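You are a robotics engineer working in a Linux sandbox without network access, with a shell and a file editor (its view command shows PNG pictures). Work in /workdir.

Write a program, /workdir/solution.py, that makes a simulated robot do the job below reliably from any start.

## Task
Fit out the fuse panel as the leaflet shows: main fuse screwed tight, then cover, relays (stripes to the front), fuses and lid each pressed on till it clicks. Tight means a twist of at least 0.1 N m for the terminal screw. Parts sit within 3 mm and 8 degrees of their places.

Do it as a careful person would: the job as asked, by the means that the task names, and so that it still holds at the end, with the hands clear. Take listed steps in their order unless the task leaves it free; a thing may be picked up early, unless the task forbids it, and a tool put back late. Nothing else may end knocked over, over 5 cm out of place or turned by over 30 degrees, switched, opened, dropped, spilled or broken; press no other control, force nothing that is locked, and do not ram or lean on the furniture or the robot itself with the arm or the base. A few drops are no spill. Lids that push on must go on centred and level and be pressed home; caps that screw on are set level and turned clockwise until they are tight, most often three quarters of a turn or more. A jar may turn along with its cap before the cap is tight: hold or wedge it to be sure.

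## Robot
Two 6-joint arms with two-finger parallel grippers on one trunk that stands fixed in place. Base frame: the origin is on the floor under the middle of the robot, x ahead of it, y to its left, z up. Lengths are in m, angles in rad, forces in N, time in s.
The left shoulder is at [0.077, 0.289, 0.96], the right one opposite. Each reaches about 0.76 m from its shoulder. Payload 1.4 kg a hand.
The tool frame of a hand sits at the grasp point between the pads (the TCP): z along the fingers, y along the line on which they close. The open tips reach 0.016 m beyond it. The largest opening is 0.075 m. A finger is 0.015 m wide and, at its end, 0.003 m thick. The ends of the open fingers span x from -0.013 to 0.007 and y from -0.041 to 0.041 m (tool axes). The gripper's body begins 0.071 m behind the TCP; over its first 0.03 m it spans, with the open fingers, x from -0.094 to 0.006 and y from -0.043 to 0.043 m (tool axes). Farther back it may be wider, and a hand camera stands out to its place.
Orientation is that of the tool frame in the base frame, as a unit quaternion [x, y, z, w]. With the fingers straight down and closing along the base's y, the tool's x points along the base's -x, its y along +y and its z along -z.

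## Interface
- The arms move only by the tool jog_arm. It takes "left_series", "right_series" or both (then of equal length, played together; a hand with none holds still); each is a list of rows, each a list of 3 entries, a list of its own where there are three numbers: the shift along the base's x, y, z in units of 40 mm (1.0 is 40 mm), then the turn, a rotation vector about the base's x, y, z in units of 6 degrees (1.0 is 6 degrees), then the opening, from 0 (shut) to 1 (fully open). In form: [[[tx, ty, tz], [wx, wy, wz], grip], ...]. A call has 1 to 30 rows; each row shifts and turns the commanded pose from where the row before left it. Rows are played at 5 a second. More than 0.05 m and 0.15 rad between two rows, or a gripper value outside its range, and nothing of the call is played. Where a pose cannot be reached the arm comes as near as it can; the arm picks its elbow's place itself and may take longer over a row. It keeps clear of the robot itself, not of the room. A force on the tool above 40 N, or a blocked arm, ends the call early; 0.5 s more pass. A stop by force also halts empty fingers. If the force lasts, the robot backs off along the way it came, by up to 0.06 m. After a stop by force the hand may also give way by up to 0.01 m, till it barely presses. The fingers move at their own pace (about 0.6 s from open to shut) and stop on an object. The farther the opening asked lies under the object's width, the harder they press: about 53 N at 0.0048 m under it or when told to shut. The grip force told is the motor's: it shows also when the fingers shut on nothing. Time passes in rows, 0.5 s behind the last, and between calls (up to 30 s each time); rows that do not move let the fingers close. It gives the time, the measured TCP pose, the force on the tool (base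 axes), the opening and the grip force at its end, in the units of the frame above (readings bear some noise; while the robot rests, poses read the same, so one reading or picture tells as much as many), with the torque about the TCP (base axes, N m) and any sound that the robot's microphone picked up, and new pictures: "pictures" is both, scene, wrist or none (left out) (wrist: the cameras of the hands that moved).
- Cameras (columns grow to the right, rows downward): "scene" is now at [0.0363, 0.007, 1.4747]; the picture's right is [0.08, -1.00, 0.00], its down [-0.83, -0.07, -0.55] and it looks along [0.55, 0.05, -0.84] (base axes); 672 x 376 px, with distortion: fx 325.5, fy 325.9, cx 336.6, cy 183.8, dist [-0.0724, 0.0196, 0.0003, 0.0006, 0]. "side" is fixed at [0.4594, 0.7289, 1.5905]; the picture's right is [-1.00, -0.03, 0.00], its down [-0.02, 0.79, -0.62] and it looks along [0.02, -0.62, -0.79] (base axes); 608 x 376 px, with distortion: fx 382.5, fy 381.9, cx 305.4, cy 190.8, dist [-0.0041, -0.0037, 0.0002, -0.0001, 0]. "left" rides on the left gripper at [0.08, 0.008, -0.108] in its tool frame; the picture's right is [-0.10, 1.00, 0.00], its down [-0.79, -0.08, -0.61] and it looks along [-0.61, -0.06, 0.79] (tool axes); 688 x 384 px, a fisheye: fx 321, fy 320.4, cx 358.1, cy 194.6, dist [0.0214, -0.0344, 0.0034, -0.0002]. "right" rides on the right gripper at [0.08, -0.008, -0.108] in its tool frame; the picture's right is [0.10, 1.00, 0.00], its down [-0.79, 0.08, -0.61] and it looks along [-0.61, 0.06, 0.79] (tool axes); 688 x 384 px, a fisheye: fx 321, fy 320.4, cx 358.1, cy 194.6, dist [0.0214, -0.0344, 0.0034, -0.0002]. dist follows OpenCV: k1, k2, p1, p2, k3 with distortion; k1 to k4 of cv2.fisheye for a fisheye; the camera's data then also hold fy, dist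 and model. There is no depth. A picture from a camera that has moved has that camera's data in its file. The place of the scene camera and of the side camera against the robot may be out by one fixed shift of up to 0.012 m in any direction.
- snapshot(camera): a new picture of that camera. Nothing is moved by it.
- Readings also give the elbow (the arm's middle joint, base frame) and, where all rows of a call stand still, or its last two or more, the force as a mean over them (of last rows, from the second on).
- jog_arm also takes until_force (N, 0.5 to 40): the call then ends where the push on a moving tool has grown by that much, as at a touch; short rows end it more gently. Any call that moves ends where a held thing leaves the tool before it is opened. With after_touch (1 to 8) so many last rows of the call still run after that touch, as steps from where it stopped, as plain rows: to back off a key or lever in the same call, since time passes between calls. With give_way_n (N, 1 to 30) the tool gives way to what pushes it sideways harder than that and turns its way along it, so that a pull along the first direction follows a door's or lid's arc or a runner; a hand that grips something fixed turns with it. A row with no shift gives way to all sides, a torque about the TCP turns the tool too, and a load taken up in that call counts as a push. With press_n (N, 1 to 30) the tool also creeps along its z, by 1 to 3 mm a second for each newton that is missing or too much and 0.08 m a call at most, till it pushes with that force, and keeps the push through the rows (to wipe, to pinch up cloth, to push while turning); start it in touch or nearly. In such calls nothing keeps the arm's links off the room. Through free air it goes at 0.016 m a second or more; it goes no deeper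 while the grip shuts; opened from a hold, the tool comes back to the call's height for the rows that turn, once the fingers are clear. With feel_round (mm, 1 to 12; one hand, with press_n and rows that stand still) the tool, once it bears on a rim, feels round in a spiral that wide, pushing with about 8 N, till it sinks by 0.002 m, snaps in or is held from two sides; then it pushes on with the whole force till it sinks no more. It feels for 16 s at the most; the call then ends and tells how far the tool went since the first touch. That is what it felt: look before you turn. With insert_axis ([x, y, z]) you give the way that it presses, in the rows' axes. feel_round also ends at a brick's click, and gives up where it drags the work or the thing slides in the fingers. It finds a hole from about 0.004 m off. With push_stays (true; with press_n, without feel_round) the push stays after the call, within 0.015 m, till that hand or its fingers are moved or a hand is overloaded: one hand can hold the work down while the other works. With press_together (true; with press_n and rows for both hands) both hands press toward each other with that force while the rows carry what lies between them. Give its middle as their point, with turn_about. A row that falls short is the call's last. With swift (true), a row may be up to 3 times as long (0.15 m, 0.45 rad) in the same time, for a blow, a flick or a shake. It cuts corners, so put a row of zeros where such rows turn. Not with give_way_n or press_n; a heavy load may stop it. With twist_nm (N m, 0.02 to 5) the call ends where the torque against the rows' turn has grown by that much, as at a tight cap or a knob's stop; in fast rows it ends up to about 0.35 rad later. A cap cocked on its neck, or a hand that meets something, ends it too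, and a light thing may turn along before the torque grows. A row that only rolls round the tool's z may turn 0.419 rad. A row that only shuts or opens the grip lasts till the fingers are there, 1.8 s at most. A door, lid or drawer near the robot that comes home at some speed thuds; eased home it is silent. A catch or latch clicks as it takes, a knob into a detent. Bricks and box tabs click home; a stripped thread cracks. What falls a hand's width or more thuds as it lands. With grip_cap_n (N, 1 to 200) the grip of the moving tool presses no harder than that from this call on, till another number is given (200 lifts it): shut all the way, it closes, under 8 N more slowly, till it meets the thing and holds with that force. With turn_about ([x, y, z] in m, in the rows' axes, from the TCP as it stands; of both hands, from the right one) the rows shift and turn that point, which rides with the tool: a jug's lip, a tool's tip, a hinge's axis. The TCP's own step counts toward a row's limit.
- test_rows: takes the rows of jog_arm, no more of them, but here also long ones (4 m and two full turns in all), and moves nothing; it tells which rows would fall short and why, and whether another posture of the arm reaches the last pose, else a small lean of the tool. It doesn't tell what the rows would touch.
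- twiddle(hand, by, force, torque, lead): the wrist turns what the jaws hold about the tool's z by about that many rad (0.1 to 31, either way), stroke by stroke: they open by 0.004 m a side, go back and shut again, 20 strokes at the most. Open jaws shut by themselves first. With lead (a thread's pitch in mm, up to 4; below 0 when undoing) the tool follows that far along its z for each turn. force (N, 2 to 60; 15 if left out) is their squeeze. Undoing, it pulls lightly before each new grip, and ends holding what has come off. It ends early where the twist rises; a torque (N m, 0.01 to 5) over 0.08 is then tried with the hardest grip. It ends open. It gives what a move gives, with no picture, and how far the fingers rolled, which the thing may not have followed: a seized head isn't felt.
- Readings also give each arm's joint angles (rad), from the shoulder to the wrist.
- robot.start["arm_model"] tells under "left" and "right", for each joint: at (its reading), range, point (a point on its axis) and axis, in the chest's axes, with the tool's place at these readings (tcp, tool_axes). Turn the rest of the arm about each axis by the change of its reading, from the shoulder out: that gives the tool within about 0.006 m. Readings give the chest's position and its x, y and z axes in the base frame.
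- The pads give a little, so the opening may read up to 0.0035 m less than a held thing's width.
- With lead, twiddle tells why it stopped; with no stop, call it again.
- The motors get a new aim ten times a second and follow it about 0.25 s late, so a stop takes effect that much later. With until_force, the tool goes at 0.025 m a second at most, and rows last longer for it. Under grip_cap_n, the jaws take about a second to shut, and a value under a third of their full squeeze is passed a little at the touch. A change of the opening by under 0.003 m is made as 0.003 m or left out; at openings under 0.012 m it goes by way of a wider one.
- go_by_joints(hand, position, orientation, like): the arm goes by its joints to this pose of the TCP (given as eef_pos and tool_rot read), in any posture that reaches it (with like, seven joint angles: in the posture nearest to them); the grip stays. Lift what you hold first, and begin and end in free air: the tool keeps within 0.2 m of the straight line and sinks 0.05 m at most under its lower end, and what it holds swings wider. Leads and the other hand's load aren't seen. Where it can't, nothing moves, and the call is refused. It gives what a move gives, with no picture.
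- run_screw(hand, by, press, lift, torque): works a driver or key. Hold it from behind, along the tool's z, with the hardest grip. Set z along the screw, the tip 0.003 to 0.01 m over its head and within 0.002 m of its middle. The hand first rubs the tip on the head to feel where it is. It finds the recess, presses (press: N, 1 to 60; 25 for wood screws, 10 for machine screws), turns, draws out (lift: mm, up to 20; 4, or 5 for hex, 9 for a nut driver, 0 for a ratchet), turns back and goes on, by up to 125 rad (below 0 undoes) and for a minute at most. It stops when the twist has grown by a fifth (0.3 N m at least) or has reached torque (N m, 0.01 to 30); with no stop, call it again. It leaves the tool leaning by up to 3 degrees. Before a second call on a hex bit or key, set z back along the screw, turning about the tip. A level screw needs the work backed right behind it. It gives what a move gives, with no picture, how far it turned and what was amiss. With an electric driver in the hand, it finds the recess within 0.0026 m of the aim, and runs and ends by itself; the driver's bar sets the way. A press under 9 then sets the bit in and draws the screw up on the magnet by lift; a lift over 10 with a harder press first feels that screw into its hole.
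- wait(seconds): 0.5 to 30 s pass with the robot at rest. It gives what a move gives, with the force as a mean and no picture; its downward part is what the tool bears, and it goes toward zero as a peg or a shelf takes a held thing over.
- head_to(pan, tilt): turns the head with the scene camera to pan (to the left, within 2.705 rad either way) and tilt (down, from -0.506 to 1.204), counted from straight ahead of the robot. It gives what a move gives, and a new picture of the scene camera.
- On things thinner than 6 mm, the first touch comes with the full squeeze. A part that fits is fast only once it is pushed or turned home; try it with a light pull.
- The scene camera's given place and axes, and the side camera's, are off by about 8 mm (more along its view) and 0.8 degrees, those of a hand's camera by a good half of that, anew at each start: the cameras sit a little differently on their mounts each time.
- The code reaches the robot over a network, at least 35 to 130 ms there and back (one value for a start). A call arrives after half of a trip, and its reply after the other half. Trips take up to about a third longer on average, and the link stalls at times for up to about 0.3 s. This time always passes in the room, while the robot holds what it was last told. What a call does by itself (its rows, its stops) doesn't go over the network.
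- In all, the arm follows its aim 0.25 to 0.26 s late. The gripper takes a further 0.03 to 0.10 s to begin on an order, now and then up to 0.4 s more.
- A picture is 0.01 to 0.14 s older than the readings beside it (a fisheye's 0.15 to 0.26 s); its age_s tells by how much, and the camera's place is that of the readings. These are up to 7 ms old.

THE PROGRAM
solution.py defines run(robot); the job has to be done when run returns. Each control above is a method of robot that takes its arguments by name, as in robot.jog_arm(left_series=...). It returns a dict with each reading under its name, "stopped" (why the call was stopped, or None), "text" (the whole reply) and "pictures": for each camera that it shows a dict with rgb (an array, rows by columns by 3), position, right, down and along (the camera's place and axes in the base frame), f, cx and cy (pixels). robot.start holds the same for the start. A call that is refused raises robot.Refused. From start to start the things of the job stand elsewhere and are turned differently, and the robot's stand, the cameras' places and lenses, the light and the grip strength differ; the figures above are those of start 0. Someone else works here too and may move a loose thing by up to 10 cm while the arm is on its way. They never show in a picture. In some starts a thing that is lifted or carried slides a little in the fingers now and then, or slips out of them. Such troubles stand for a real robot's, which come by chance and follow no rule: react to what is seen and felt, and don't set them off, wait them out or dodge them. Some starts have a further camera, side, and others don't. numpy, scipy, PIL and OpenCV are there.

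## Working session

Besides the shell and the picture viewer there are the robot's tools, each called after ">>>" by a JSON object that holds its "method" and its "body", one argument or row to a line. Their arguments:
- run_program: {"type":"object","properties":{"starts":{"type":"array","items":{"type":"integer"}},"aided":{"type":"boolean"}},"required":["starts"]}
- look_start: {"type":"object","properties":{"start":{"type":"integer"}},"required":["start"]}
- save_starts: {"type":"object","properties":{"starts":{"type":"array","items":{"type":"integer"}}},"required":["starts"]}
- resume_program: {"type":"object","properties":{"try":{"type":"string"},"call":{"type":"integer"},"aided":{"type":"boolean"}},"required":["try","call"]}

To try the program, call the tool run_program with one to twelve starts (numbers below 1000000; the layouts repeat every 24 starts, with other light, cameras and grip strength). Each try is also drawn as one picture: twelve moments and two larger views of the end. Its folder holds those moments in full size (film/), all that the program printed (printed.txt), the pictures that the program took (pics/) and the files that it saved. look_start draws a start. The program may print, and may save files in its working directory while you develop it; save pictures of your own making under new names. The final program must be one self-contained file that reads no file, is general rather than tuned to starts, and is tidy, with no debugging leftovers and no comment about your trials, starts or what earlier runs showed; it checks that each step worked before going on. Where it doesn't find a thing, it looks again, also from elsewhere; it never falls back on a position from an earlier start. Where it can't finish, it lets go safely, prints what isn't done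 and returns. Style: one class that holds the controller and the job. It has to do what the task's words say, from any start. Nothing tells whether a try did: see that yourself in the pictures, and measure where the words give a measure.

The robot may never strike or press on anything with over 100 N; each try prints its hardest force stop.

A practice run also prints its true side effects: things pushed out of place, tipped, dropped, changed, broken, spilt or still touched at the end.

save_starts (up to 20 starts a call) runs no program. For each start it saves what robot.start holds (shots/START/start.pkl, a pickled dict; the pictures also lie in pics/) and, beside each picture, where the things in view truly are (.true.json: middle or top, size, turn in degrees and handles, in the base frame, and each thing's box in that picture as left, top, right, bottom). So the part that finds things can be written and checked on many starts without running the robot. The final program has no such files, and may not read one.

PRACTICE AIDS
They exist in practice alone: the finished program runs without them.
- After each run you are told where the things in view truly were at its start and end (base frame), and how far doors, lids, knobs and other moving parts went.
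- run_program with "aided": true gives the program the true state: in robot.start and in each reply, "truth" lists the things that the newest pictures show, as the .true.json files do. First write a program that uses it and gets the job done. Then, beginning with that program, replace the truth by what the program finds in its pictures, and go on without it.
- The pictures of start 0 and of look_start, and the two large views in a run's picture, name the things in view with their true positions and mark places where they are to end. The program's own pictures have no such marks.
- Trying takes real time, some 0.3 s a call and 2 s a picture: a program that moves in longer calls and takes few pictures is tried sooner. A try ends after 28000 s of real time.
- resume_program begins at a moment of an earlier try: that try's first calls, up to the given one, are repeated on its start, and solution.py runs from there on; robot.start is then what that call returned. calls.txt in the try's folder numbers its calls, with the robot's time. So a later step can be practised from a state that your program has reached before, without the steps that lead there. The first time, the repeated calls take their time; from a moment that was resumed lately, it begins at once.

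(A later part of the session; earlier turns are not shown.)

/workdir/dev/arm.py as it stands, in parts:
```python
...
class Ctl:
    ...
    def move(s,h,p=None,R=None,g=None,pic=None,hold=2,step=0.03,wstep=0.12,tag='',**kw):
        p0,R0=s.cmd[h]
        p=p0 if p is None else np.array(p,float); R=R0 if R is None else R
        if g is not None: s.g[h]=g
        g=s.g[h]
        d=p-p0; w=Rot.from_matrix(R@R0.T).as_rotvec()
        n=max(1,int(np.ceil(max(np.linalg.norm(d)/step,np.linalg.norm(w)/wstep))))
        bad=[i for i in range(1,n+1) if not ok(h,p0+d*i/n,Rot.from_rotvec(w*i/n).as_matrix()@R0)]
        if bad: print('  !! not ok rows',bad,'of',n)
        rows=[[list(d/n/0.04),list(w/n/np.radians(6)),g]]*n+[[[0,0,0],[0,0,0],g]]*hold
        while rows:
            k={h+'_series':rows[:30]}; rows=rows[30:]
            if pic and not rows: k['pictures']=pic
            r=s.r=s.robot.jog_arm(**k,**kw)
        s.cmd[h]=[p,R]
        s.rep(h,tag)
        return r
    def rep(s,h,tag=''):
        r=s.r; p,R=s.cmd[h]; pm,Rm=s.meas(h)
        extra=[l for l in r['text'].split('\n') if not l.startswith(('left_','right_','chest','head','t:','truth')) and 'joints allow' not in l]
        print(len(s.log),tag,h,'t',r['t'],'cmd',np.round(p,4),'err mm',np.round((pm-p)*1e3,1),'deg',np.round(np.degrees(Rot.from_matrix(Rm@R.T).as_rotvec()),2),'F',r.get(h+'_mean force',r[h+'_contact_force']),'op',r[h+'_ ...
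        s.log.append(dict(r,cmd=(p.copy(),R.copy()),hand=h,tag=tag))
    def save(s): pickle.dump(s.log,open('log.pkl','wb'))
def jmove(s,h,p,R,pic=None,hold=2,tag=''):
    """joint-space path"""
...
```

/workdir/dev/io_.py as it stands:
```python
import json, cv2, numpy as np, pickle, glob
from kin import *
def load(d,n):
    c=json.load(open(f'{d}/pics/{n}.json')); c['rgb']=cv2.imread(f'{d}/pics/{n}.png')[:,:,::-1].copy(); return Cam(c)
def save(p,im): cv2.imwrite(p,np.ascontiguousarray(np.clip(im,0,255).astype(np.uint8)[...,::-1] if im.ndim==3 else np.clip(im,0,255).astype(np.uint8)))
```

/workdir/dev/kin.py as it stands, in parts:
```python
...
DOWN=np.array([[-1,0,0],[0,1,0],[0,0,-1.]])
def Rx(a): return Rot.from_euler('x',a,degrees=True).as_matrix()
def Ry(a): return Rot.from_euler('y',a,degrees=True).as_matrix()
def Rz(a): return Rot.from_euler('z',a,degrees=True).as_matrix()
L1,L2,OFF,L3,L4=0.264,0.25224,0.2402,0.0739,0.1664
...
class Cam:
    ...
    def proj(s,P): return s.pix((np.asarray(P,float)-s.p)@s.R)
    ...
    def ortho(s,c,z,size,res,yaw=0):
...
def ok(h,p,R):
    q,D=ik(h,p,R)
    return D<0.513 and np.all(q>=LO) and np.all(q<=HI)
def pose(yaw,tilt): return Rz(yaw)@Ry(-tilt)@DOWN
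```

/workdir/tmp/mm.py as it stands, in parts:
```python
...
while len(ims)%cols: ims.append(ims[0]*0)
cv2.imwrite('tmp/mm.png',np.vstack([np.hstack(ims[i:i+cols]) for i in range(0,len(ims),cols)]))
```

```bash
cd /workdir; cat > tmp/ba.py <<'E'
import sys; sys.path.insert(0,'/workdir/dev')
from io_ import *
from scipy.optimize import least_squares
from scipy import ndimage as ndi
import copy
S=[];D=[]
for y in (112.4,82.4,52.4,22.4):
    for x in (23,-23):
        for dx in (8,-8): S.append((x+dx,y)); D.append(0)
for y in (-20.4,-66.4):
    for x in (23,-23):
        S+= [(x+8,y),(x,y+8.4),(x,y-8.4),(x-8,y)]; D+=[1,0,0,0]
S=np.c_[np.array(S)/1e3,np.zeros(len(S))]
def blobs(cam,c,z,res=0.0006,size=(0.22,0.4)):
    o=cam.ortho(c,z,size,res).astype(np.float32); g=o.mean(2)
    bg=cv2.morphologyEx(cv2.GaussianBlur(g,(0,0),1),cv2.MORPH_CLOSE,np.ones((9,9)))
    dk=np.clip(1-cv2.GaussianBlur(g,(0,0),0.8)/(bg+1),0,1)*(bg>45)
    lab,n=ndi.label(dk>0.13); out=[]
    for i,sl in enumerate(ndi.find_objects(lab)):
        hh,ww=sl[0].stop-sl[0].start,sl[1].stop-sl[1].start
        if not(8<=max(hh,ww)<=22 and min(hh,ww)<=10): continue
        m=dk[sl]*(lab[sl]==i+1); cy,cx=ndi.center_of_mass(m)
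        out.append((c[0]+(g.shape[0]/2-.5-cy-sl[0].start)*res,c[1]+(g.shape[1]/2-.5-cx-sl[1].start)*res,z))
    return np.array(out)
def setpose(cam,x):
    c=copy.copy(cam); c.R=Rot.from_rotvec(x[:3]).as_matrix()@cam.R; c.p=cam.p+x[3:]; return c
def locate(cam,C,S):
    Z=0.764; P=S+[C[0],C[1],Z]
    B=blobs(cam,C,Z); uv=cam.proj(B); best=(0,None)
    for sc in(0.93,1,1.07):
      for yaw in np.arange(-6,7,2):
        Q=(S*sc)@Rz(yaw).T+[C[0],C[1],Z]; d=(B[None]-Q[:,None])[...,:2].reshape(-1,2); d=d[np.abs(d).max(1)<0.035]
        if len(d)<3: continue
        n=(np.linalg.norm(d[:,None]-d[None],axis=2)<0.003).sum(1); i=n.argmax()
        if n[i]>best[0]: best=(n[i],Q+[*d[i],0])
    Q=best[1]; x=np.zeros(6)
    for th in(0.004,0.004,0.003,0.002):
        dd=np.linalg.norm(Q[:,None]-B[None],axis=2); j=dd.argmin(1); m=dd.min(1)<th
        x=least_squares(lambda x:np.r_[(setpose(cam,x).proj(P[m])-uv[j[m]]).ravel(),x[:3]/0.1,x[3:]/0.02],x,loss='soft_l1').x
        c2=setpose(cam,x); Q=P; B=blobs(c2,C,Z); uv=c2.proj(B)
    dd=np.linalg.norm(Q[:,None]-B[None],axis=2); j=dd.argmin(1); m=dd.min(1)<0.002
    return c2,np.where(m)[0],uv[j[m]]
if __name__=='__main__':
  obs=[]
  for s,C in((16,(0.446,0.0)),(1,(0.607,0.0)),(10,(0.53,0.05))):
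    L=pickle.load(open(f'runs/006_start{s}/log.pkl','rb'))
    for r in L:
        if r['tag']!='cal': continue
        cam=Cam(r['pictures'][r['hand']])
        try: c2,idx,uv=locate(cam,C,S)
        except Exception as e: print('fail',e); continue
        e=np.linalg.norm(c2.proj(S[idx]+[*C,0.764])-uv,axis=1)
        print(s,r['hand'],len(idx),np.round(np.median(e),2),np.round((c2.p-cam.p)*1e3,1),np.round(np.degrees(Rot.from_matrix(c2.R@cam.R.T).as_rotvec()),1))
        obs.append((s,C,r,c2,idx,uv))
  pickle.dump(obs,open('tmp/obs.pkl','wb'))
E
python3 tmp/ba.py > tmp/out.txt; awk 'NR%3==0' tmp/out.txt
```

```text
16 right 32 0.56 [-25.2   1.3  -0.2] [ 2.1 -2.1 -0.1]
16 right 28 0.65 [-24.8  -4.9 -11. ] [ 2.7 -3.  -0.1]
16 right 29 0.36 [-21.5   5.8   1.1] [ 1.6 -1.5 -1. ]
16 right 15 0.32 [-33.7   9.5  -2.3] [ 0.5 -4.  -1.5]
16 right 17 0.3 [-29.6   7.4  -0.1] [ 0.4 -3.1 -1.4]
16 right 22 0.52 [-25.8  -4.8  -8.2] [ 2.7 -3.4  0.1]
16 right 30 0.49 [-23.3   2.2  -4.2] [ 0.8 -1.6 -0.7]
16 left 29 0.67 [ -1.4  -4.9 -10.5] [ 2.3  2.5 -1.5]
16 left 10 1.25 [ -1.  -26.5   5.2] [ 0.7  5.2 -2.6]
16 left 4 0.86 [-20.5 -10.9   9.3] [-0.1  2.3  5.9]
16 left 30 0.4 [ -3.8 -12.3 -13.8] [ 1.9  1.8 -1.3]
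16 left 32 0.43 [ -1.2  -2.1 -10.1] [ 2.4  2.6 -1.8]
16 left 18 0.41 [ -6.3 -12.7 -10.5] [ 2.5  1.3 -1.4]
16 left 30 0.51 [-0.  -1.8 -8.5] [ 3.1  1.9 -1.7]
1 right 4 0.18 [ -9.2 -17.4   3.9] [-1.4  2.6  3.4]
1 right 3 0.98 [-29.6 -15.9  -9.2] [ 1.4 -2.  -4.6]
1 right 8 1.02 [ 42.4  15.  -21.7] [4.5 0.2 5.5]
1 right 6 1.23 [ 22.8 -43.1  -8.2] [2.5 1.1 6.4]
1 right 5 1.02 [-33.7  23.  -10.2] [-0.6 -2.3 -2. ]
1 right 6 1.42 [-19.6 -38.9  -6.7] [ 0.6 -0.6  5.8]
1 right 16 0.35 [39.6 -2.7 -6. ] [-2.2  2.7 -2.8]
1 right 5 1.07 [-35.5 -18.   -7. ] [ 3.4 -0.9 -2.3]
1 left 25 0.43 [ 4.8 -1.4 -4. ] [ 2.1  3.6 -0.7]
1 left 7 1.2 [ -7.4 -25.3 -16.2] [-1.5 -0.9 -4. ]
1 left 5 0.53 [-11.8 -31.7 -17.2] [-1.2 -2.3 -3.3]
1 left 10 1.15 [  1.5 -35.5 -11.7] [-1.3  3.  -1.5]
1 left 29 0.36 [ 4.2 -5.2 -9. ] [ 1.2  3.1 -0.7]
1 left 6 1.56 [ -4.1 -20.8  -8.9] [-2.5  1.8 -3. ]
1 left 6 0.57 [ 51.8 -22.3  -7.9] [-2.8  4.3 -4.6]
10 right 28 0.8 [26.9 -0.5 -4.2] [-1.9  1.7 -1.5]
10 right 18 0.36 [31.4 -0.3 -5.5] [-3.6  1.  -2.2]
10 right 3 0.86 [ -4.8 -32.   17.9] [-1.1  0.7 -0.7]
10 right 12 0.29 [21.3 -0.9 -4.9] [-3.1 -0.  -2.2]
10 right 26 0.89 [21.3  0.3 -4. ] [-1.3  1.8 -1.6]
10 right 30 0.83 [28.3  2.4 -5.2] [-2.1  1.7 -1.2]
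10 right 23 0.55 [25.7 -2.3 -2.7] [-1.7  1.3 -1.1]
10 left 32 0.61 [18.6 -7.  -3.3] [-2.  -0.2 -0.2]
10 left 29 0.49 [19.3 -9.4 -7. ] [-2.1 -0.2 -0. ]
10 left 31 0.65 [19.2 -6.7 -5. ] [-2.1  0.1  0.3]
10 left 31 0.42 [ 18.4  -9.9 -12.3] [-2.1 -0.6  0.7]
10 left 30 0.59 [19.3 -7.  -5.8] [-2.1 -0.   0.2]
10 left 3 0.19 [ 6.4 19.7 -6.3] [-5.9 -0.6 -2.3]
10 left 26 0.85 [19.6 -3.4 -6.3] [-2.3 -0.5  0.8]
10 left 22 0.59 [19.1 -6.6 -4.3] [-2.3  0.5  0. ]
```

```bash
cd /workdir; cat > tmp/ba2.py <<'E'
import sys; sys.path.insert(0,'/workdir/dev'); sys.path.insert(0,'/workdir/tmp')
from ba import *
obs=pickle.load(open('tmp/obs.pkl','rb'))
def chain(h,q):
    s=1 if h=='right' else -1
    q1,q2,_,q4,q5,q6,q7=q
    Rb=Rz(np.degrees(s*q1)); d=lambda a:np.array([np.sin(a),0,np.cos(a)])
    a=q2+q4+q5
    p2=np.array([0.02,0,0]);p4=p2+L1*d(q2);p5=p4+L2*d(q2+q4-OFF);p6=p5+L3*d(a)
    R=Rb@Ry(np.degrees(a))@Rx(np.degrees(s*(q6-np.pi/2)))@Rz(np.degrees(s*q7))
    pts=[BASE[h]+Rb@p for p in(0*p2,p2,p4,p5,p6,p6)]
    ax=[np.array([0,0,s*1.]),Rb[:,1],Rb[:,1],Rb[:,1],s*Rb@Ry(np.degrees(a))[:,0],s*R[:,2]]
    return np.array(pts),np.array(ax),R
def grav(h,q):
    pts,ax,R=chain(h,q)
    ms=[(1,1.4,(pts[1]+pts[2])/2),(2,1.0,(pts[2]+pts[3])/2),(3,0.45,(pts[3]+pts[4])/2),(4,0.4,pts[4]),(5,0.7,pts[5]+0.07*R[:,2])]
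    return np.array([sum(np.cross(c-pts[j],[0,0,-9.81*m])@ax[j] for k,m,c in ms if k>=j) for j in range(6)])
IDX=[0,1,3,4,5,6]
def model(h,q,cam,x,g=None):
    q=np.array(q); dq=np.zeros(7); dq[IDX]=x[:6]+x[12:18]*(grav(h,q) if g is None else g)
    p0,R0=fk(h,q); p1,R1=fk(h,q+dq)
    c=copy.copy(cam); pc=R0.T@(cam.p-p0)+x[6:9]; Rc=Rot.from_rotvec(x[9:12]).as_matrix()@R0.T@cam.R
    c.p=p1+R1@pc; c.R=R1@Rc
    return c
SIG=np.r_[[0.04]*6,[0.005]*3,[0.008]*3,[0.001,0.004,0.006,0.02,0.02,0.001]]
if __name__=='__main__':
  out=[]
  for s in(16,1,10):
    O=[o for o in obs if o[0]==s]; C=O[0][1]
    G=[grav(o[2]['hand'],o[2][o[2]['hand']+'_joint angles']) for o in O]
    cams=[Cam(o[2]['pictures'][o[2]['hand']]) for o in O]
    det=[(o[4],o[5]) if len(o[4])>=15 else None for o in O]
    x=np.zeros(39)
    for it in range(3):
        def cam_of(i,x):
            h=O[i][2]['hand']; return model(h,O[i][2][h+'_joint angles'],cams[i],x[:18] if h=='right' else x[18:36],G[i])
        def res(x):
            P=S+[C[0]+x[36],C[1]+x[37],0.764+x[38]]
            return np.concatenate([(cam_of(i,x).proj(P[d[0]])-d[1]).ravel()/3 for i,d in enumerate(det) if d]+[x[:18]/SIG,x[18:36]/SIG,x[36:]/[0.03,0.03,0.01]])
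        x=least_squares(res,x,loss='soft_l1',x_scale=np.r_[SIG,SIG,.01,.01,.01],max_nfev=15).x
        C2=(C[0]+x[36],C[1]+x[37]); rep=[]
        for i,o in enumerate(O):
            cm=cam_of(i,x); cm.p=cm.p-[0,0,x[38]]
            try: c2,idx,uv=locate(cm,C2,S)
            except Exception: det[i]=None; continue
            det[i]=(idx,uv) if len(idx)>=12 else None
            if det[i]:
                rep.append(np.r_[(c2.p-cm.p)*1e3,np.degrees(Rot.from_matrix(c2.R@cm.R.T).as_rotvec())])
                if it==2: out.append((s,C2,o[2],c2,idx,uv))
        print(s,it,len(rep),'rms',np.round(np.sqrt((np.array(rep)**2).mean(0)),2))
    np.set_printoptions(linewidth=200,suppress=True)
    for k in(0,18): print(' off',np.round(np.degrees(x[k:k+6]),2),'cam',np.round(x[k+6:k+9]*1e3,1),np.round(np.degrees(x[k+9:k+12]),2),'flex',np.round(x[k+12:k+18],4))
    print(' panel',np.round(C2,4),0.764+x[38])
  pickle.dump(out,open('tmp/obs2.pkl','wb'))
E
time python3 tmp/ba2.py
```

```text
16 0 44 rms [3.44 3.9  3.81 0.78 0.85 0.79]
16 1 44 rms [3.26 4.7  3.67 0.87 0.74 0.97]
16 2 44 rms [3.26 4.69 3.67 0.87 0.75 0.97]
 off [ 1.31 -3.81  0.7  -2.62 -0.55  1.19] cam [ 3.6 -0.4 -3.1] [-0.06 -0.83  0.02] flex [-0.      0.004   0.0048 -0.0034  0.0343  0.    ]
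 off [-0.36  1.47 -2.17  3.14  1.42 -1.55] cam [-10.  -1.   5.] [0.09 0.13 0.07] flex [ 0.      0.0004  0.0019  0.0112 -0.0016  0.    ]
 panel [0.4588 0.0129] 0.7673268177700335
1 0 27 rms [24.99 14.26 14.22  3.06  6.61  3.04]
1 1 38 rms [20.79  5.21 18.85  1.76  6.37  2.38]
1 2 38 rms [21.14  6.06 15.07  1.44  6.08  1.68]
 off [-12.58  17.69  15.81  29.16 -14.13  -8.63] cam [-30.2 102.6  20. ] [11.52 -3.69 -0.27] flex [ 0.     -0.0022 -0.1437  0.0033  0.9052  0.    ]
 off [-0.24  0.13 -0.77  4.28  0.3  -0.71] cam [-4.6 -0.2  3.3] [0.3  0.03 0.06] flex [-0.      0.0014 -0.0027  0.0065  0.0061  0.    ]
 panel [0.602  0.0115] 0.7676256581640486
10 0 39 rms [3.   2.85 3.75 0.72 0.96 0.4 ]
10 1 39 rms [3.02 2.84 3.76 0.73 0.97 0.4 ]
10 2 39 rms [3.02 2.84 3.76 0.73 0.97 0.4 ]
 off [-0.18  2.64 -3.11  2.54  1.38  1.07] cam [-10.    4.4 -11.4] [-0.06  0.07 -0.01] flex [ 0.     -0.0004  0.0032 -0.0058 -0.0774  0.    ]
 off [ 0.14 -3.2   0.48  0.11 -1.05  1.24] cam [-4.5 -1.7  0.5] [ 0.12 -0.18 -0.04] flex [ 0.      0.0035  0.0009  0.0016  0.0316 -0.    ]
 panel [0.5097 0.053 ] 0.7731519709406399
real	2m25.263s
user	2m12.454s
sys	0m23.330s
```

```bash
cd /workdir; python3 - <<'E'
s=open('dev/kin.py').read()
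s=s.replace("def Rx(a): return Rot.from_euler('x',a,degrees=True).as_matrix()","def Rx(a): a=np.radians(a); c,s=np.cos(a),np.sin(a); return np.array([[1,0,0],[0,c,-s],[0,s,c]])")
s=s.replace("def Ry(a): return Rot.from_euler('y',a,degrees=True).as_matrix()","def Ry(a): a=np.radians(a); c,s=np.cos(a),np.sin(a); return np.array([[c,0,s],[0,1,0],[-s,0,c]])")
s=s.replace("def Rz(a): return Rot.from_euler('z',a,degrees=True).as_matrix()","def Rz(a): a=np.radians(a); c,s=np.cos(a),np.sin(a); return np.array([[c,-s,0],[s,c,0],[0,0,1]])\ndef expm(w): return cv2.Rodrigues(np.asarray(w,float))[0]\ndef logm(R): return Rot.from_matrix(R).as_rotvec()")
open('dev/kin.py','w').write(s)
s=open('tmp/ba.py').read().replace("Rot.from_rotvec(x[:3]).as_matrix()","expm(x[:3])"); open('tmp/ba.py','w').write(s)
s=open('tmp/ba2.py').read().replace("Rot.from_rotvec(x[9:12]).as_matrix()","expm(x[9:12])"); open('tmp/ba2.py','w').write(s)
E
cat > tmp/ba3.py <<'E'
import sys; sys.path.insert(0,'/workdir/dev'); sys.path.insert(0,'/workdir/tmp')
from ba import *
from scipy.sparse import lil_matrix
np.set_printoptions(linewidth=200,suppress=True)
O=[o for o in pickle.load(open('tmp/obs2.pkl','rb')) if len(o[4])>=24]
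print(len(O))
n=len(O)
def res(x):
    P=S+np.c_[x[:64].reshape(32,2),np.zeros(32)]
    return np.concatenate([(setpose(o[3],x[64+6*i:70+6*i]).proj(P[o[4]]+[*o[1],0.764])-o[5]).ravel() for i,o in enumerate(O)]+[x[:64]/0.003])
m=len(res(np.zeros(64+6*n))); A=lil_matrix((m,64+6*n)); k=0
for i,o in enumerate(O):
    for j in o[4]:
        A[k:k+2,2*j:2*j+2]=1; A[k:k+2,64+6*i:70+6*i]=1; k+=2
for j in range(64): A[k+j,j]=1
r=least_squares(res,np.zeros(64+6*n),jac_sparsity=A,loss='soft_l1',f_scale=0.3,x_scale='jac',max_nfev=40)
print(np.median(np.abs(r.fun[:-64])),np.std(r.fun[:-64]))
P=S[:,:2]+r.x[:64].reshape(32,2); print(np.round(P*1e3,2).reshape(8,8))
np.save('tmp/S.npy',P)
# mosaic
acc=[]
for i,o in enumerate(O):
    c=setpose(o[3],r.x[64+6*i:70+6*i]); acc.append(c.ortho(o[1],0.764,(0.12,0.3),0.0002))
save('tmp/a.png',np.median(np.array(acc),0)*1.3)
E
time python3 tmp/ba3.py
```

```text
75
0.11281035336412515 0.2584514585303836
[[ 31.54 112.72  15.52 112.73 -15.47 112.74 -31.49 112.76]
 [ 31.44  82.3   15.45  82.32 -15.47  82.33 -31.51  82.35]
 [ 31.5   51.92  15.44  51.91 -15.48  51.94 -31.49  51.95]
 [ 31.51  21.52  15.43  21.54 -15.5   21.54 -31.51  21.57]
 [ 31.34 -20.65  23.48 -12.39  23.47 -28.85  15.67 -20.61]
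 [-15.63 -20.57 -23.46 -12.32 -23.51 -28.78 -31.32 -20.55]
 [ 31.35 -65.69  23.49 -57.42  23.43 -73.89  15.62 -65.64]
 [-15.65 -65.57 -23.49 -57.38 -23.46 -73.83 -31.29 -65.6 ]]
real	0m13.380s
user	0m12.371s
sys	0m2.037s
```

View /workdir/tmp/a.png

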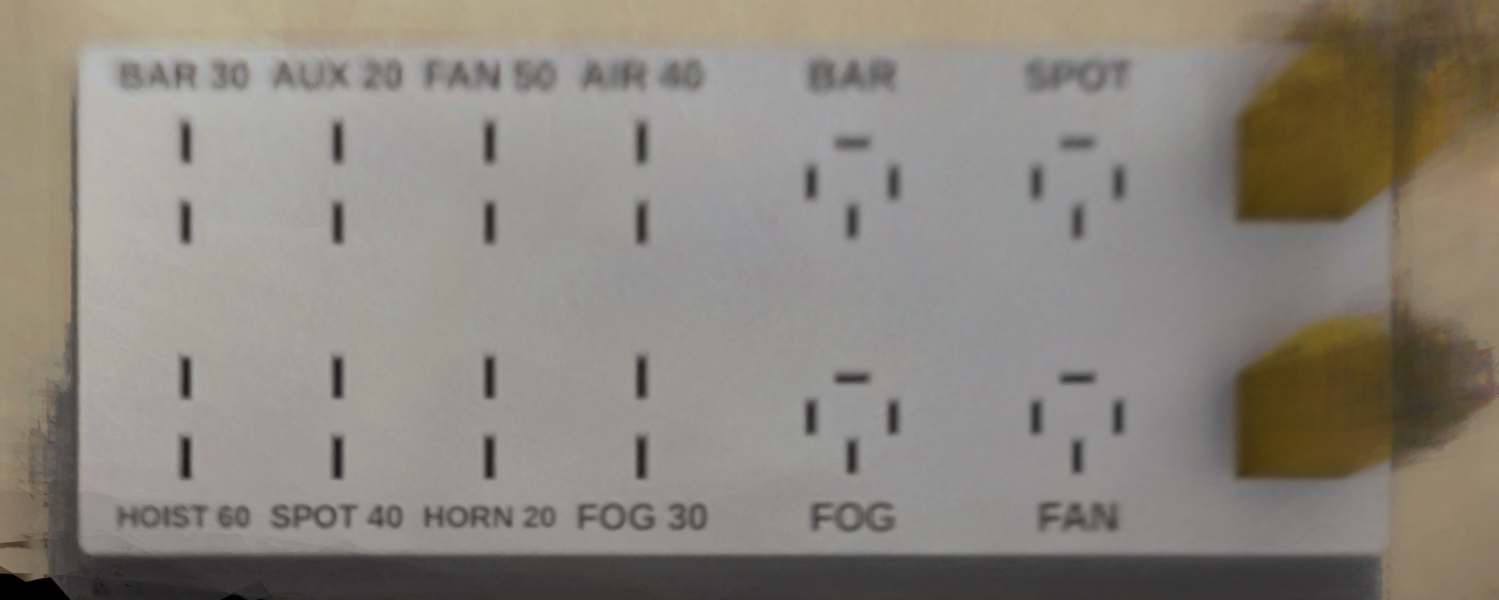

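```bash
cd /workdir; python3 - <<'E'
s=open('tmp/ba.py').read()
s=s.replace("(112.4,82.4,52.4,22.4)","(112,81,50,19)").replace("(23,-23)","(24,-24)").replace("(8,-8)","(8.15,-8.15)").replace("(-20.4,-66.4)","(-24,-70)")
open('tmp/ba.py','w').write(s)
E
cat > tmp/ba4.py <<'E'
import sys; sys.path.insert(0,'/workdir/dev'); sys.path.insert(0,'/workdir/tmp')
from ba2 import *
np.set_printoptions(linewidth=200,suppress=True)
O2=pickle.load(open('tmp/obs2.pkl','rb'))
out=[]
for s,C,r,c2,idx,uv in O2:
    if len(idx)<18: continue
    x=least_squares(lambda x:(setpose(c2,x).proj(S[idx]+[*C,0.764])-uv).ravel(),np.zeros(6),loss='soft_l1',f_scale=0.3)
    c=setpose(c2,x.x); c.p=c.p-[*C,0.764]
    if np.median(np.abs(x.fun))<0.25: out.append((s,r,c,C))
pickle.dump(out,open('tmp/obs3.pkl','wb'))
E
python3 tmp/ba4.py
cat > tmp/ba5.py <<'E'
import sys; sys.path.insert(0,'/workdir/dev'); sys.path.insert(0,'/workdir/tmp')
from ba2 import *
np.set_printoptions(linewidth=200,suppress=True)
O3=pickle.load(open('tmp/obs3.pkl','rb'))
for s in(16,1,10):
    O=[o for o in O3 if o[0]==s]; C=O[0][3]
    G=[grav(o[1]['hand'],o[1][o[1]['hand']+'_joint angles']) for o in O]
    cams=[Cam(o[1]['pictures'][o[1]['hand']]) for o in O]
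    def err(x):
        E=[]
        for o,g,cam in zip(O,G,cams):
            h=o[1]['hand']; cm=model(h,o[1][h+'_joint angles'],cam,x[:18] if h=='right' else x[18:36],g)
            Rp=Rz(np.degrees(x[39]))
            E.append(np.r_[Rp@o[2].p+[C[0]+x[36],C[1]+x[37],0.764+x[38]]-cm.p,logm(Rp@o[2].R@cm.R.T)])
        return np.array(E)
    SG=SIG.copy(); SG[12:]*=3
    x=least_squares(lambda x:np.r_[(err(x)/np.r_[[0.001]*3,[0.004]*3]).ravel(),x[:18]/SG,x[18:36]/SG,x[36:]/[0.03,0.03,0.01,0.0001]],np.zeros(40),x_scale=np.r_[SIG,SIG,.01,.01,.01,.0001],loss='soft_l1').x
    E=err(x)*np.r_[[1e3]*3,[57.3]*3]
    print(s,len(O),'rms',np.round(np.sqrt((E**2).mean(0)),2))
    for k in(0,18): print(' off',np.round(np.degrees(x[k:k+6]),2),'cam',np.round(x[k+6:k+9]*1e3,1),np.round(np.degrees(x[k+9:k+12]),2),'flex',np.round(x[k+12:k+18],4))
    print(' panel',np.round(x[36:39]+[*C,0.764],4))
    if s==16:
      for o,e,g in zip(O,E,G):
        h=o[1]['hand']; q=o[1][h+'_joint angles']; pts,ax,R=chain(h,q); pc=Cam(o[1]['pictures'][h]).p
        J=np.vstack([np.cross(ax,pc-pts).T,ax.T]); dq=np.linalg.solve(J,e/np.r_[[1e3]*3,[57.3]*3])
        print(h[0],np.round(e,1),np.round(np.degrees(dq),1),np.round(np.array(q)[IDX],2),np.round(g[1:5],2))
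E
time python3 tmp/ba5.py
```

```text
16 39 rms [0.98 1.81 0.65 0.24 0.19 0.13]
 off [ 1.37 -4.48  1.76 -3.85  0.45  1.4 ] cam [ 4.8 -0.1 -1.4] [ 0.39 -0.52  0.05] flex [ 0.      0.0039  0.0012  0.0159  0.0272 -0.    ]
 off [-0.86  2.96 -2.69  3.16  1.93 -2.19] cam [-11.   -1.6   3.5] [ 0.29 -0.29  0.07] flex [-0.     -0.0017  0.002  -0.0053  0.0321 -0.    ]
 panel [0.4681 0.0164 0.7692]
r [ 0.8 -0.3  0.2 -0.1  0.3  0. ] [-0.1  0.3 -0.4  0.4 -0.1 -0.1] [0.54 0.57 1.77 0.41 1.73 0.37] [ 9.46  4.94  0.55 -0.07]
r [-0.2  4.   0.8 -0.5  0.3  0.2] [ 0.6  0.8 -1.3  1.1  0.4  0.3] [0.66 0.28 1.88 0.46 1.93 0.57] [ 7.8   5.45  0.69 -0.15]
r [-0.   0.5 -0.5  0.2 -0.  -0. ] [ 0.   0.   0.1 -0.2 -0.1  0.1] [0.64 0.72 1.35 0.9  1.84 0.98] [10.7   5.15  0.24 -0.13]
r [ 1.5  0.7 -0.2  0.   0.1 -0. ] [-0.1  0.4 -0.6  0.3 -0.1 -0. ] [0.71 0.74 1.45 0.69 1.84 0.78] [10.77  5.09  0.38 -0.12]
r [-1.2 -0.3  0.2  0.2 -0.1 -0.1] [-0.  -0.4  0.5 -0.3 -0.1  0.1] [ 0.41  0.58  1.41  0.74  1.45 -0.27] [10.16  5.56  0.57  0.05]
r [-0.4 -0.  -0.3  0.4  0.1 -0.1] [-0.1 -0.2  0.5 -0.4 -0.4  0.1] [0.68 1.04 0.85 1.17 1.6  0.34] [12.43  5.18  0.12 -0.01]
r [-0.2  1.3  1.4 -0.5 -0.2  0. ] [ 0.4  0.  -0.4  0.4  0.6 -0.1] [0.51 0.3  1.93 0.18 1.57 0.  ] [ 8.1   5.58  0.95 -0.  ]
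r [ 0.4  2.1 -0.3 -0.2  0.3 -0.2] [ 0.2  0.7 -1.   0.8  0.   0.4] [0.73 0.53 1.47 0.95 2.04 1.18] [ 9.52  5.25  0.27 -0.21]
r [-0.8  0.5  0.2 -0.3 -0.1  0.1] [ 0.2 -0.  -0.   0.2  0.3 -0. ] [0.63 0.62 1.69 0.32 2.01 0.65] [10.04  5.14  0.68 -0.18]
r [ 1.   0.1  0.2 -0.4 -0.5 -0.1] [ 0.1  0.1 -0.1 -0.1  0.6 -0.2] [ 0.68  0.57  1.87  0.04  1.4  -0.22] [9.55 5.   0.89 0.07]
r [-1.4 -0.5 -1.8 -0.1 -0.3 -0.2] [ 0.1 -0.5  1.3 -0.7  0.3  0.3] [0.74 0.79 1.03 1.18 2.06 1.3 ] [11.26  5.26  0.18 -0.22]
r [-0.4 -1.2  0.8  0.1  0.1  0. ] [-0.2 -0.2  0.2 -0.  -0.2 -0.1] [0.47 0.68 1.51 0.69 1.84 0.77] [10.35  5.09  0.38 -0.12]
r [-1.3 -1.1 -0.3  0.  -0.1  0. ] [ 0.  -0.6  1.1 -0.7  0.1 -0. ] [0.66 0.85 1.15 0.95 2.07 1.18] [11.57  5.26  0.27 -0.22]
r [-1.8 -0.3  1.1 -0.1 -0.4  0.1] [ 0.1 -0.7  0.8 -0.4  0.2 -0.1] [ 0.42  0.6   1.61  0.5   1.29 -0.52] [10.02  5.29  0.6   0.12]
r [-3.1  2.4 -0.9  0.3  0.2 -0.1] [ 0.4 -0.4  0.8 -0.4 -0.3  0.5] [ 0.57  0.76  1.08  1.24  1.56 -0.34] [10.96  5.15  0.08  0.01]
r [ 0.4 -3.3  0.1  0.4 -0.1 -0.1] [-0.4 -1.   1.9 -1.2 -0.3 -0.2] [0.64 1.04 0.89 1.   1.7  0.54] [12.6   5.34  0.3  -0.06]
r [-2.  -3.7 -0.2  0.5 -0.1  0.1] [-0.3 -2.2  4.3 -2.5 -0.4 -0.3] [0.63 1.05 0.75 1.27 1.76 1.22] [12.48  5.17  0.1  -0.09]
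r [ 0.8 -0.  -0.9  0.  -0.1 -0.2] [-0.1  0.1  0.  -0.2  0.1  0.1] [0.7  0.86 1.2  0.79 1.62 0.14] [11.69  5.34  0.42 -0.02]
l [ 0.4  0.2  0.7 -0.   0.1  0. ] [-0.1  0.  -0.3  0.3 -0.1  0. ] [ 0.49  0.63  1.67  0.39  1.35 -0.43] [10.06  5.09  0.62  0.09]
l [ 1.1 -1.   0.2  0.3 -0.   0.1] [ 0.   0.8 -1.5  0.9  0.3  0.1] [0.6  1.07 0.79 1.12 1.6  0.21] [12.66  5.3   0.23 -0.01]
l [ 0.  -3.8 -0.2  0.3  0.1 -0. ] [ 0.4  1.6 -3.1  1.8  0.2  0.3] [0.59 1.17 0.64 1.23 1.75 1.05] [12.96  5.22  0.15 -0.08]
l [ 1.  -3.3  0.7 -0.   0.  -0.1] [ 0.3  0.6 -1.2  0.7 -0.   0.2] [0.53 0.8  1.29 0.87 1.8  0.88] [11.16  5.14  0.26 -0.11]
l [ 0.1  1.2 -0.2  0.2  0.4  0.3] [-0.2  0.2 -0.2  0.4 -0.   0.1] [0.57 0.4  1.98 0.1  1.64 0.09] [ 8.44  5.15  0.88 -0.03]
l [ 0.7 -0.3  0.3  0.2  0.   0.1] [-0.   0.3 -0.5  0.4  0.2  0.1] [0.61 0.87 1.18 0.83 1.68 0.38] [11.73  5.32  0.38 -0.05]
l [-0.7 -0.2 -0.1  0.2  0.  -0.1] [ 0.1  0.  -0.1  0.2  0.2 -0. ] [0.7  0.81 1.27 0.88 1.74 0.72] [11.25  5.16  0.26 -0.08]
l [-0.9 -1.3  0.5 -0.1  0.1 -0.1] [ 0.2 -0.1  0.   0.1 -0.1  0.1] [ 0.4   0.45  1.98  0.13  1.35 -0.33] [8.55 4.91 0.78 0.09]
l [ 0.5  0.3  0.5 -0.   0.1  0.1] [-0.1  0.1 -0.2  0.2 -0.1 -0. ] [ 0.54  0.7   1.49  0.56  1.53 -0.11] [10.68  5.27  0.55  0.02]
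l [ 1.  -1.1  0.5  0.2  0.1  0.2] [ 0.   0.5 -0.9  0.6  0.1  0.2] [0.59 0.74 1.11 1.21 1.65 0.81] [10.88  5.18  0.11 -0.04]
l [-0.4 -0.3 -0.6 -0.2 -0.  -0.1] [ 0.1 -0.1  0.2 -0.2 -0.1  0. ] [ 0.5   0.49  1.54  0.71  1.46 -0.27] [9.47 5.51 0.56 0.05]
l [-0.6 -1.1  0.8  0.  -0.2 -0.2] [ 0.3 -0.2  0.   0.   0.1  0. ] [0.49 0.58 1.65 0.69 1.65 0.35] [ 9.57  4.93  0.31 -0.04]
l [ 1.   2.9 -1.3 -0.4 -0.  -0.1] [-0.6 -0.1  0.6 -0.8 -0.6 -0.3] [ 0.63  0.31  2.16 -0.02  1.92  0.39] [ 7.48  4.9   0.9  -0.13]
l [-0.4 -1.8  0.5 -0.  -0.  -0.2] [ 0.3  0.1 -0.4  0.2  0.   0.1] [0.54 0.7  1.39 0.79 1.74 0.56] [10.66  5.27  0.38 -0.08]
l [ 0.4  1.4 -0.3 -0.   0.1  0.1] [-0.2 -0.   0.2 -0.1 -0.1 -0.1] [0.59 0.57 1.61 0.61 1.75 0.47] [ 9.78  5.21  0.49 -0.08]
l [ 0.7  3.1  0.2  0.1 -0.4  0.2] [-0.4 -0.4  0.6 -0.4  0.3 -0.2] [ 0.65  0.7   1.47  0.78  1.47 -0.5 ] [10.45  5.04  0.28  0.05]
l [ 0.9  1.6 -0.5 -0.3 -0.2 -0.3] [-0.3 -0.1  0.4 -0.7 -0.5 -0.4] [0.58 0.43 2.06 0.11 1.99 0.6 ] [ 8.15  4.65  0.71 -0.17]
l [-0.5 -0.2 -0.4 -0.2 -0.2 -0.2] [ 0.1 -0.2  0.4 -0.5 -0.2 -0.1] [0.57 0.47 1.84 0.29 1.86 0.44] [ 8.99  5.21  0.74 -0.12]
l [-0.5  0.8 -0.3  0.1 -0.1 -0.1] [ 0.  -0.2  0.3 -0.2  0.1 -0.1] [0.68 0.58 1.59 0.66 1.78 0.57] [ 9.8   5.2   0.44 -0.1 ]
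l [ 0.7  3.4 -0.7 -0.   0.1 -0.1] [-0.4 -0.3  0.7 -0.5 -0.3 -0.4] [0.78 0.58 1.78 0.27 1.94 0.58] [ 9.64  5.    0.68 -0.15]
l [ 0.1  0.1 -0.2 -0.1 -0.   0. ] [-0.1 -0.   0.1 -0.1 -0.1  0. ] [ 0.47  0.52  1.73  0.44  1.46 -0.23] [9.38 5.24 0.63 0.05]
1 23 rms [1.45 1.1  1.71 0.21 0.43 0.11]
 off [ 0.41 -8.95 -0.19 16.17  1.1   1.92] cam [ 4.8 -0.2 -1.1] [-0.14 -0.05  0.06] flex [-0.      0.0191 -0.0314 -0.2119  0.0098  0.    ]
 off [-0.17  0.99 -0.42  3.17  1.37 -0.61] cam [-3.3  0.1  4.3] [0.39 0.   0.02] flex [ 0.      0.0002 -0.0036  0.01    0.0287 -0.    ]
 panel [0.6097 0.0144 0.7661]
10 32 rms [0.6  1.17 0.72 0.14 0.1  0.16]
 off [-0.21  2.55 -1.51  2.02  2.7   0.97] cam [-9.9  2.8 -4.2] [-0.78 -0.07 -0.  ] flex [-0.     -0.0014 -0.0003  0.0028 -0.0092 -0.    ]
 off [ 0.37 -2.22  1.05 -1.14  0.02  1.42] cam [-2.2 -1.3  2.6] [ 0.29 -0.26 -0.03] flex [ 0.      0.0019 -0.0012  0.0092  0.0292 -0.    ]
 panel [0.5168 0.0543 0.7704]
real	0m17.358s
user	0m21.648s
sys	0m0.176s
```

```bash
cd /workdir; sed -i 's/\[0.03,0.03,0.01,0.0001\]/[0.03,0.03,0.01,0.05]/; s/.01,.01,.01,.0001\]/.01,.01,.01,.01]/; s/if s==16:/if s==0:/' tmp/ba5.py; sed -i "s/print(' panel',np.round(x\[36:39\]+\[\*C,0.764\],4))/print(' panel',np.round(x[36:39]+[*C,0.764],4),np.degrees(x[39]))/" tmp/ba5.py; python3 tmp/ba5.py
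```

```text
16 39 rms [0.7  0.78 0.52 0.11 0.11 0.14]
 off [ 2.52 -0.5  -0.69 -3.65  0.3   0.2 ] cam [ 1.7  0.4 -5. ] [-0.02 -0.26 -0.01] flex [0.     0.0009 0.0014 0.0057 0.0095 0.    ]
 off [-2.28 -0.17 -0.09  2.56  1.88 -1.19] cam [-7.8 -1.7  7.2] [-0.13 -0.24  0.07] flex [-0.      0.0006  0.0001  0.0077  0.0273 -0.    ]
 panel [0.4685 0.0307 0.7686] 2.516388743139061
1 23 rms [1.44 1.09 1.71 0.21 0.43 0.11]
 off [ 0.9  -7.22 -0.21 16.23  0.92  1.47] cam [-1.2  0.1 -1.5] [-0.13  0.12  0.05] flex [-0.      0.0177 -0.0323 -0.2282  0.0154 -0.    ]
 off [-0.88  0.95 -0.27  3.1   1.36 -0.39] cam [-2.7  0.1  4.8] [ 0.23 -0.01  0.02] flex [-0.      0.0002 -0.0037  0.0099  0.0301 -0.    ]
 panel [0.613  0.0216 0.7649] 0.9855165488634258
10 32 rms [0.65 0.86 0.69 0.1  0.08 0.16]
 off [-0.73  0.18  0.26  1.93  2.61  1.69] cam [-6.5  3.1 -1.2] [-0.31 -0.21  0.01] flex [ 0.      0.0002 -0.0018  0.0098 -0.0039 -0.    ]
 off [ 1.11 -1.13  0.09 -1.06  0.01  0.89] cam [-3.4 -0.7  1.3] [ 0.53 -0.11 -0.03] flex [ 0.      0.0012 -0.0007  0.0084  0.018   0.    ]
 panel [0.5162 0.0476 0.7708] -1.3588078379158084
```

```bash
cd /workdir; sed -i "s/        print(len(s.log),tag,h/        s.say(len(s.log),tag,h/; s/if bad: print(/if bad: s.say(/" dev/arm.py; cat >> dev/arm.py <<'E'
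def say(s,*a):
    with open('dbg.txt','a') as f: print(*a,file=f)
Ctl.say=say
E
cat > solution.py <<'E'
import sys; sys.path.insert(0,'/workdir/dev')
from arm import *
def run(robot):
    c=Ctl(robot); m=c.move
    rng=np.random.default_rng(2)
    park={'left':([0.27,0.45,0.97],DOWN),'right':([0.27,-0.45,0.97],DOWN)}
    def views(h,C,n,tag,zs,dy=0.03):
        sg=1 if h=='right' else -1
        k=0
        while k<n:
            p=np.array([C[0]+rng.uniform(-0.02,0.04),C[1]+rng.uniform(-dy,dy),rng.choice(zs)])
            R=pose(sg*rng.uniform(-50,80),rng.uniform(0,40))
            if not ok(h,p,R) or (p+R@[0.08,0,-0.108])[2]<0.86: continue
            c.jmove(h,p,R,pic='wrist',tag=tag); k+=1
        c.jmove(h,[C[0],C[1],0.93],pose(0,30))
    try:
        for h in park: c.jmove(h,*park[h])
        c.jmove('left',[0.40,0.07,0.93],pose(0,0))
        c.jmove('right',[0.40,-0.12,0.93],pose(90,40))
        c.jmove('right',[0.40,-0.03,0.93],pose(90,45),pic='both',tag='mutual')
        m('left',g=0,hold=5); m('right',pic='wrist',tag='mutual')
        m('right',[0.40,0.0,0.92],pic='wrist',tag='mutual')
        m('right',[0.34,-0.05,1.0],pic='wrist',tag='mutual')
        m('right',[0.40,-0.12,0.93])
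        c.jmove('left',*park['left'])
        m('right',g=0,hold=5)
        views('right',(0.46,-0.06),7,'cal',[0.82,0.84,0.88])
        views('right',(0.585,-0.21),9,'mf',[0.80,0.81,0.83])
        views('right',(0.571,-0.374),4,'cover',[0.81,0.83])
        c.jmove('right',[0.36,-0.22,0.95],pose(0,10))
        views('right',(0.342,-0.23),6,'relay',[0.83,0.85])
        c.jmove('right',*park['right'])
        c.jmove('left',[0.40,0.15,0.93],pose(0,15))
        views('left',(0.46,0.08),7,'cal',[0.82,0.84,0.88])
        views('left',(0.416,0.315),6,'fuse',[0.82,0.85])
        views('left',(0.555,0.327),6,'lid',[0.85,0.9])
    finally: c.save()
E
```

```text
(no output)
```

>>> {"method": "run_program", "body": {
  "starts": [16],
  "aided": true
}}

```text
start 16: the program ran to its end; ended at 163 s after 67 calls; force stops 0; side effects: none; picture: runs/007_start16/film.png
truly, at the start (base frame, m): main fuse middle [0.581, -0.187, 0.763], turned -81.0 degrees; green fuse middle [0.44, 0.332, 0.771], turned -91.0 degrees; yellow fuse middle [0.393, 0.369, 0.771], turned -91.0 degrees; red fuse middle [0.391, 0.261, 0.771], turned -91.0 degrees; orange fuse middle [0.439, 0.296, 0.771], turned -91.0 degrees; blue fuse middle [0.392, 0.333, 0.771], turned -91.0 degrees; orange fuse middle [0.441, 0.368, 0.771], turned -91.0 degrees; yellow fuse middle [0.439, 0.26, 0.771], turned -91.0 degrees; green fuse middle [0.391, 0.297, 0.771], turned -91.0 degrees; blue relay middle [0.372, -0.259, 0.773], turned -172.0 degrees; white relay middle [0.312, -0.206, 0.773], turned -82.0 degrees; white relay middle [0.363, -0.199, 0.773], turned -82.0 degrees; brown relay middle [0.32, -0.266, 0.773], turned 8.0 degrees; terminal screw middle [0.611, -0.241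, 0.76], turned -81.0 degrees; terminal cover middle [0.571, -0.374, 0.755], turned 52.0 degrees; fuse panel lid middle [0.555, 0.327, 0.772], turned -95.0 degrees
truly, at the end (base frame, m): main fuse middle [0.581, -0.187, 0.763], turned -81.0 degrees; green fuse middle [0.44, 0.332, 0.771], turned -91.0 degrees; yellow fuse middle [0.393, 0.369, 0.771], turned -91.0 degrees; red fuse middle [0.391, 0.261, 0.771], turned -91.0 degrees; orange fuse middle [0.439, 0.296, 0.771], turned -91.0 degrees; blue fuse middle [0.392, 0.333, 0.771], turned -91.0 degrees; orange fuse middle [0.441, 0.368, 0.771], turned -91.0 degrees; yellow fuse middle [0.439, 0.26, 0.771], turned -91.0 degrees; green fuse middle [0.391, 0.297, 0.771], turned -91.0 degrees; blue relay middle [0.372, -0.259, 0.773], turned -172.0 degrees; white relay middle [0.312, -0.206, 0.773], turned -82.0 degrees; white relay middle [0.363, -0.199, 0.773], turned -82.0 degrees; brown relay middle [0.32, -0.266, 0.773], turned 8.0 degrees; terminal screw middle [0.611, -0.241, 0.76], turned -81.0 degrees; terminal cover middle [0.571, -0.374, 0.755], turned 52.0 degrees; fuse panel lid middle [0.555, 0.327, 0.772], turned -95.0 degrees
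```

```bash
cd /workdir; d=$(ls -d runs/* | tail -1); echo $d; grep -n "\[['\"]" $d/dbg.txt | cut -c1-400; head -12 $d/dbg.txt | cut -c1-150; cat > tmp/tags.py <<'E'
import sys,pickle,cv2,numpy as np
# tags.py dir scale cols tag [i j ...]
L=pickle.load(open(sys.argv[1]+'/log.pkl','rb')); k=float(sys.argv[2]); cols=int(sys.argv[3]); ims=[]
sel=[(i,r) for i,r in enumerate(L) if r['tag'] in sys.argv[4].split(',') and r.get('pictures')]
if len(sys.argv)>5: sel=[sel[int(i)] for i in sys.argv[5:]]
for i,r in sel:
    im=r['pictures'][r['hand']]['rgb'][::-1,::-1,::-1]
    im=cv2.resize(im,None,fx=k,fy=k,interpolation=cv2.INTER_CUBIC); im=np.clip(im*1.25,0,255).astype(np.uint8)
    cv2.putText(im,f"{i} {r['tag']}",(5,20),0,0.6,(0,255,255),2); ims.append(im)
while len(ims)%cols: ims.append(ims[0]*0)
cv2.imwrite('tmp/mm.png',np.vstack([np.hstack(ims[i:i+cols]) for i in range(0,len(ims),cols)]))
E
python3 tmp/tags.py $d 1.4 2 mutual
```

```text
runs/007_start16
0  left t 1.4 cmd [0.27 0.45 0.97] err mm [-0.1 -0.1  0.1] deg [0.34 0.23 0.23] F [0.21, 0.24, 0.83] op 0.0749 0.1  
1  right t 4.0 cmd [ 0.27 -0.45  0.97] err mm [ 1.2 -3.4 -0.9] deg [-0.23  0.11 -0.34] F [1.14, -0.76, 0.67] op 0.0749 0.0  
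2  left t 7.9 cmd [0.4  0.07 0.93] err mm [-0.6  0.2  1. ] deg [-0.57  0.23  0.  ] F [-1.69, 0.83, -0.5] op 0.0749 0.1  
3  right t 11.7 cmd [ 0.4  -0.12  0.93] err mm [-0.7 -1.9  0.3] deg [-0.05  0.01 -0.26] F [-1.02, -0.22, 0.19] op 0.0749 0.1  
4 mutual right t 13.3 cmd [ 0.4  -0.03  0.93] err mm [-0.7 -0.1 -0.9] deg [-0.03 -0.26 -0.02] F [-1.7, -0.64, -0.35] op 0.0749 0.0  
5  left t 15.5 cmd [0.4  0.07 0.93] err mm [-0.6  1.2 -0.4] deg [-0.11  0.11 -0.11] F [1.08, -0.64, 0.38] op 0.0 41.3  
6 mutual right t 16.7 cmd [ 0.4  -0.03  0.93] err mm [-0.6 -0.1 -0.9] deg [ 0.   -0.14  0.12] F [-0.93, -0.52, -0.03] op 0.0749 0.0  
7 mutual right t 18.0 cmd [0.4  0.   0.92] err mm [-0.3 -1.4 -0.7] deg [-0.03 -0.26 -0.02] F [-1.96, -0.99, -0.28] op 0.0749 0.1  
8 mutual right t 19.8 cmd [ 0.34 -0.05  1.  ] err mm [-0.5  0.2 -2.4] deg [-0.18 -0.19 -0.17] F [0.81, 0.33, 0.19] op 0.0749 0.0  
9  right t 21.6 cmd [ 0.4  -0.12  0.93] err mm [-0.7 -0.4 -0.4] deg [-0.43 -0.18 -0.42] F [-1.35, -0.1, -0.12] op 0.0749 0.1  
10  left t 25.6 cmd [0.27 0.45 0.97] err mm [-3.  -0.2 -0.8] deg [0.46 0.34 0.11] F [0.97, 1.17, 0.69] op 0.0 40.5  
11  right t 27.8 cmd [ 0.4  -0.12  0.93] err mm [-0.9  0.1 -0.7] deg [-0.21 -0.22 -0.09] F [-0.51, 0.07, -0.22] op 0.0 36.7  
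```

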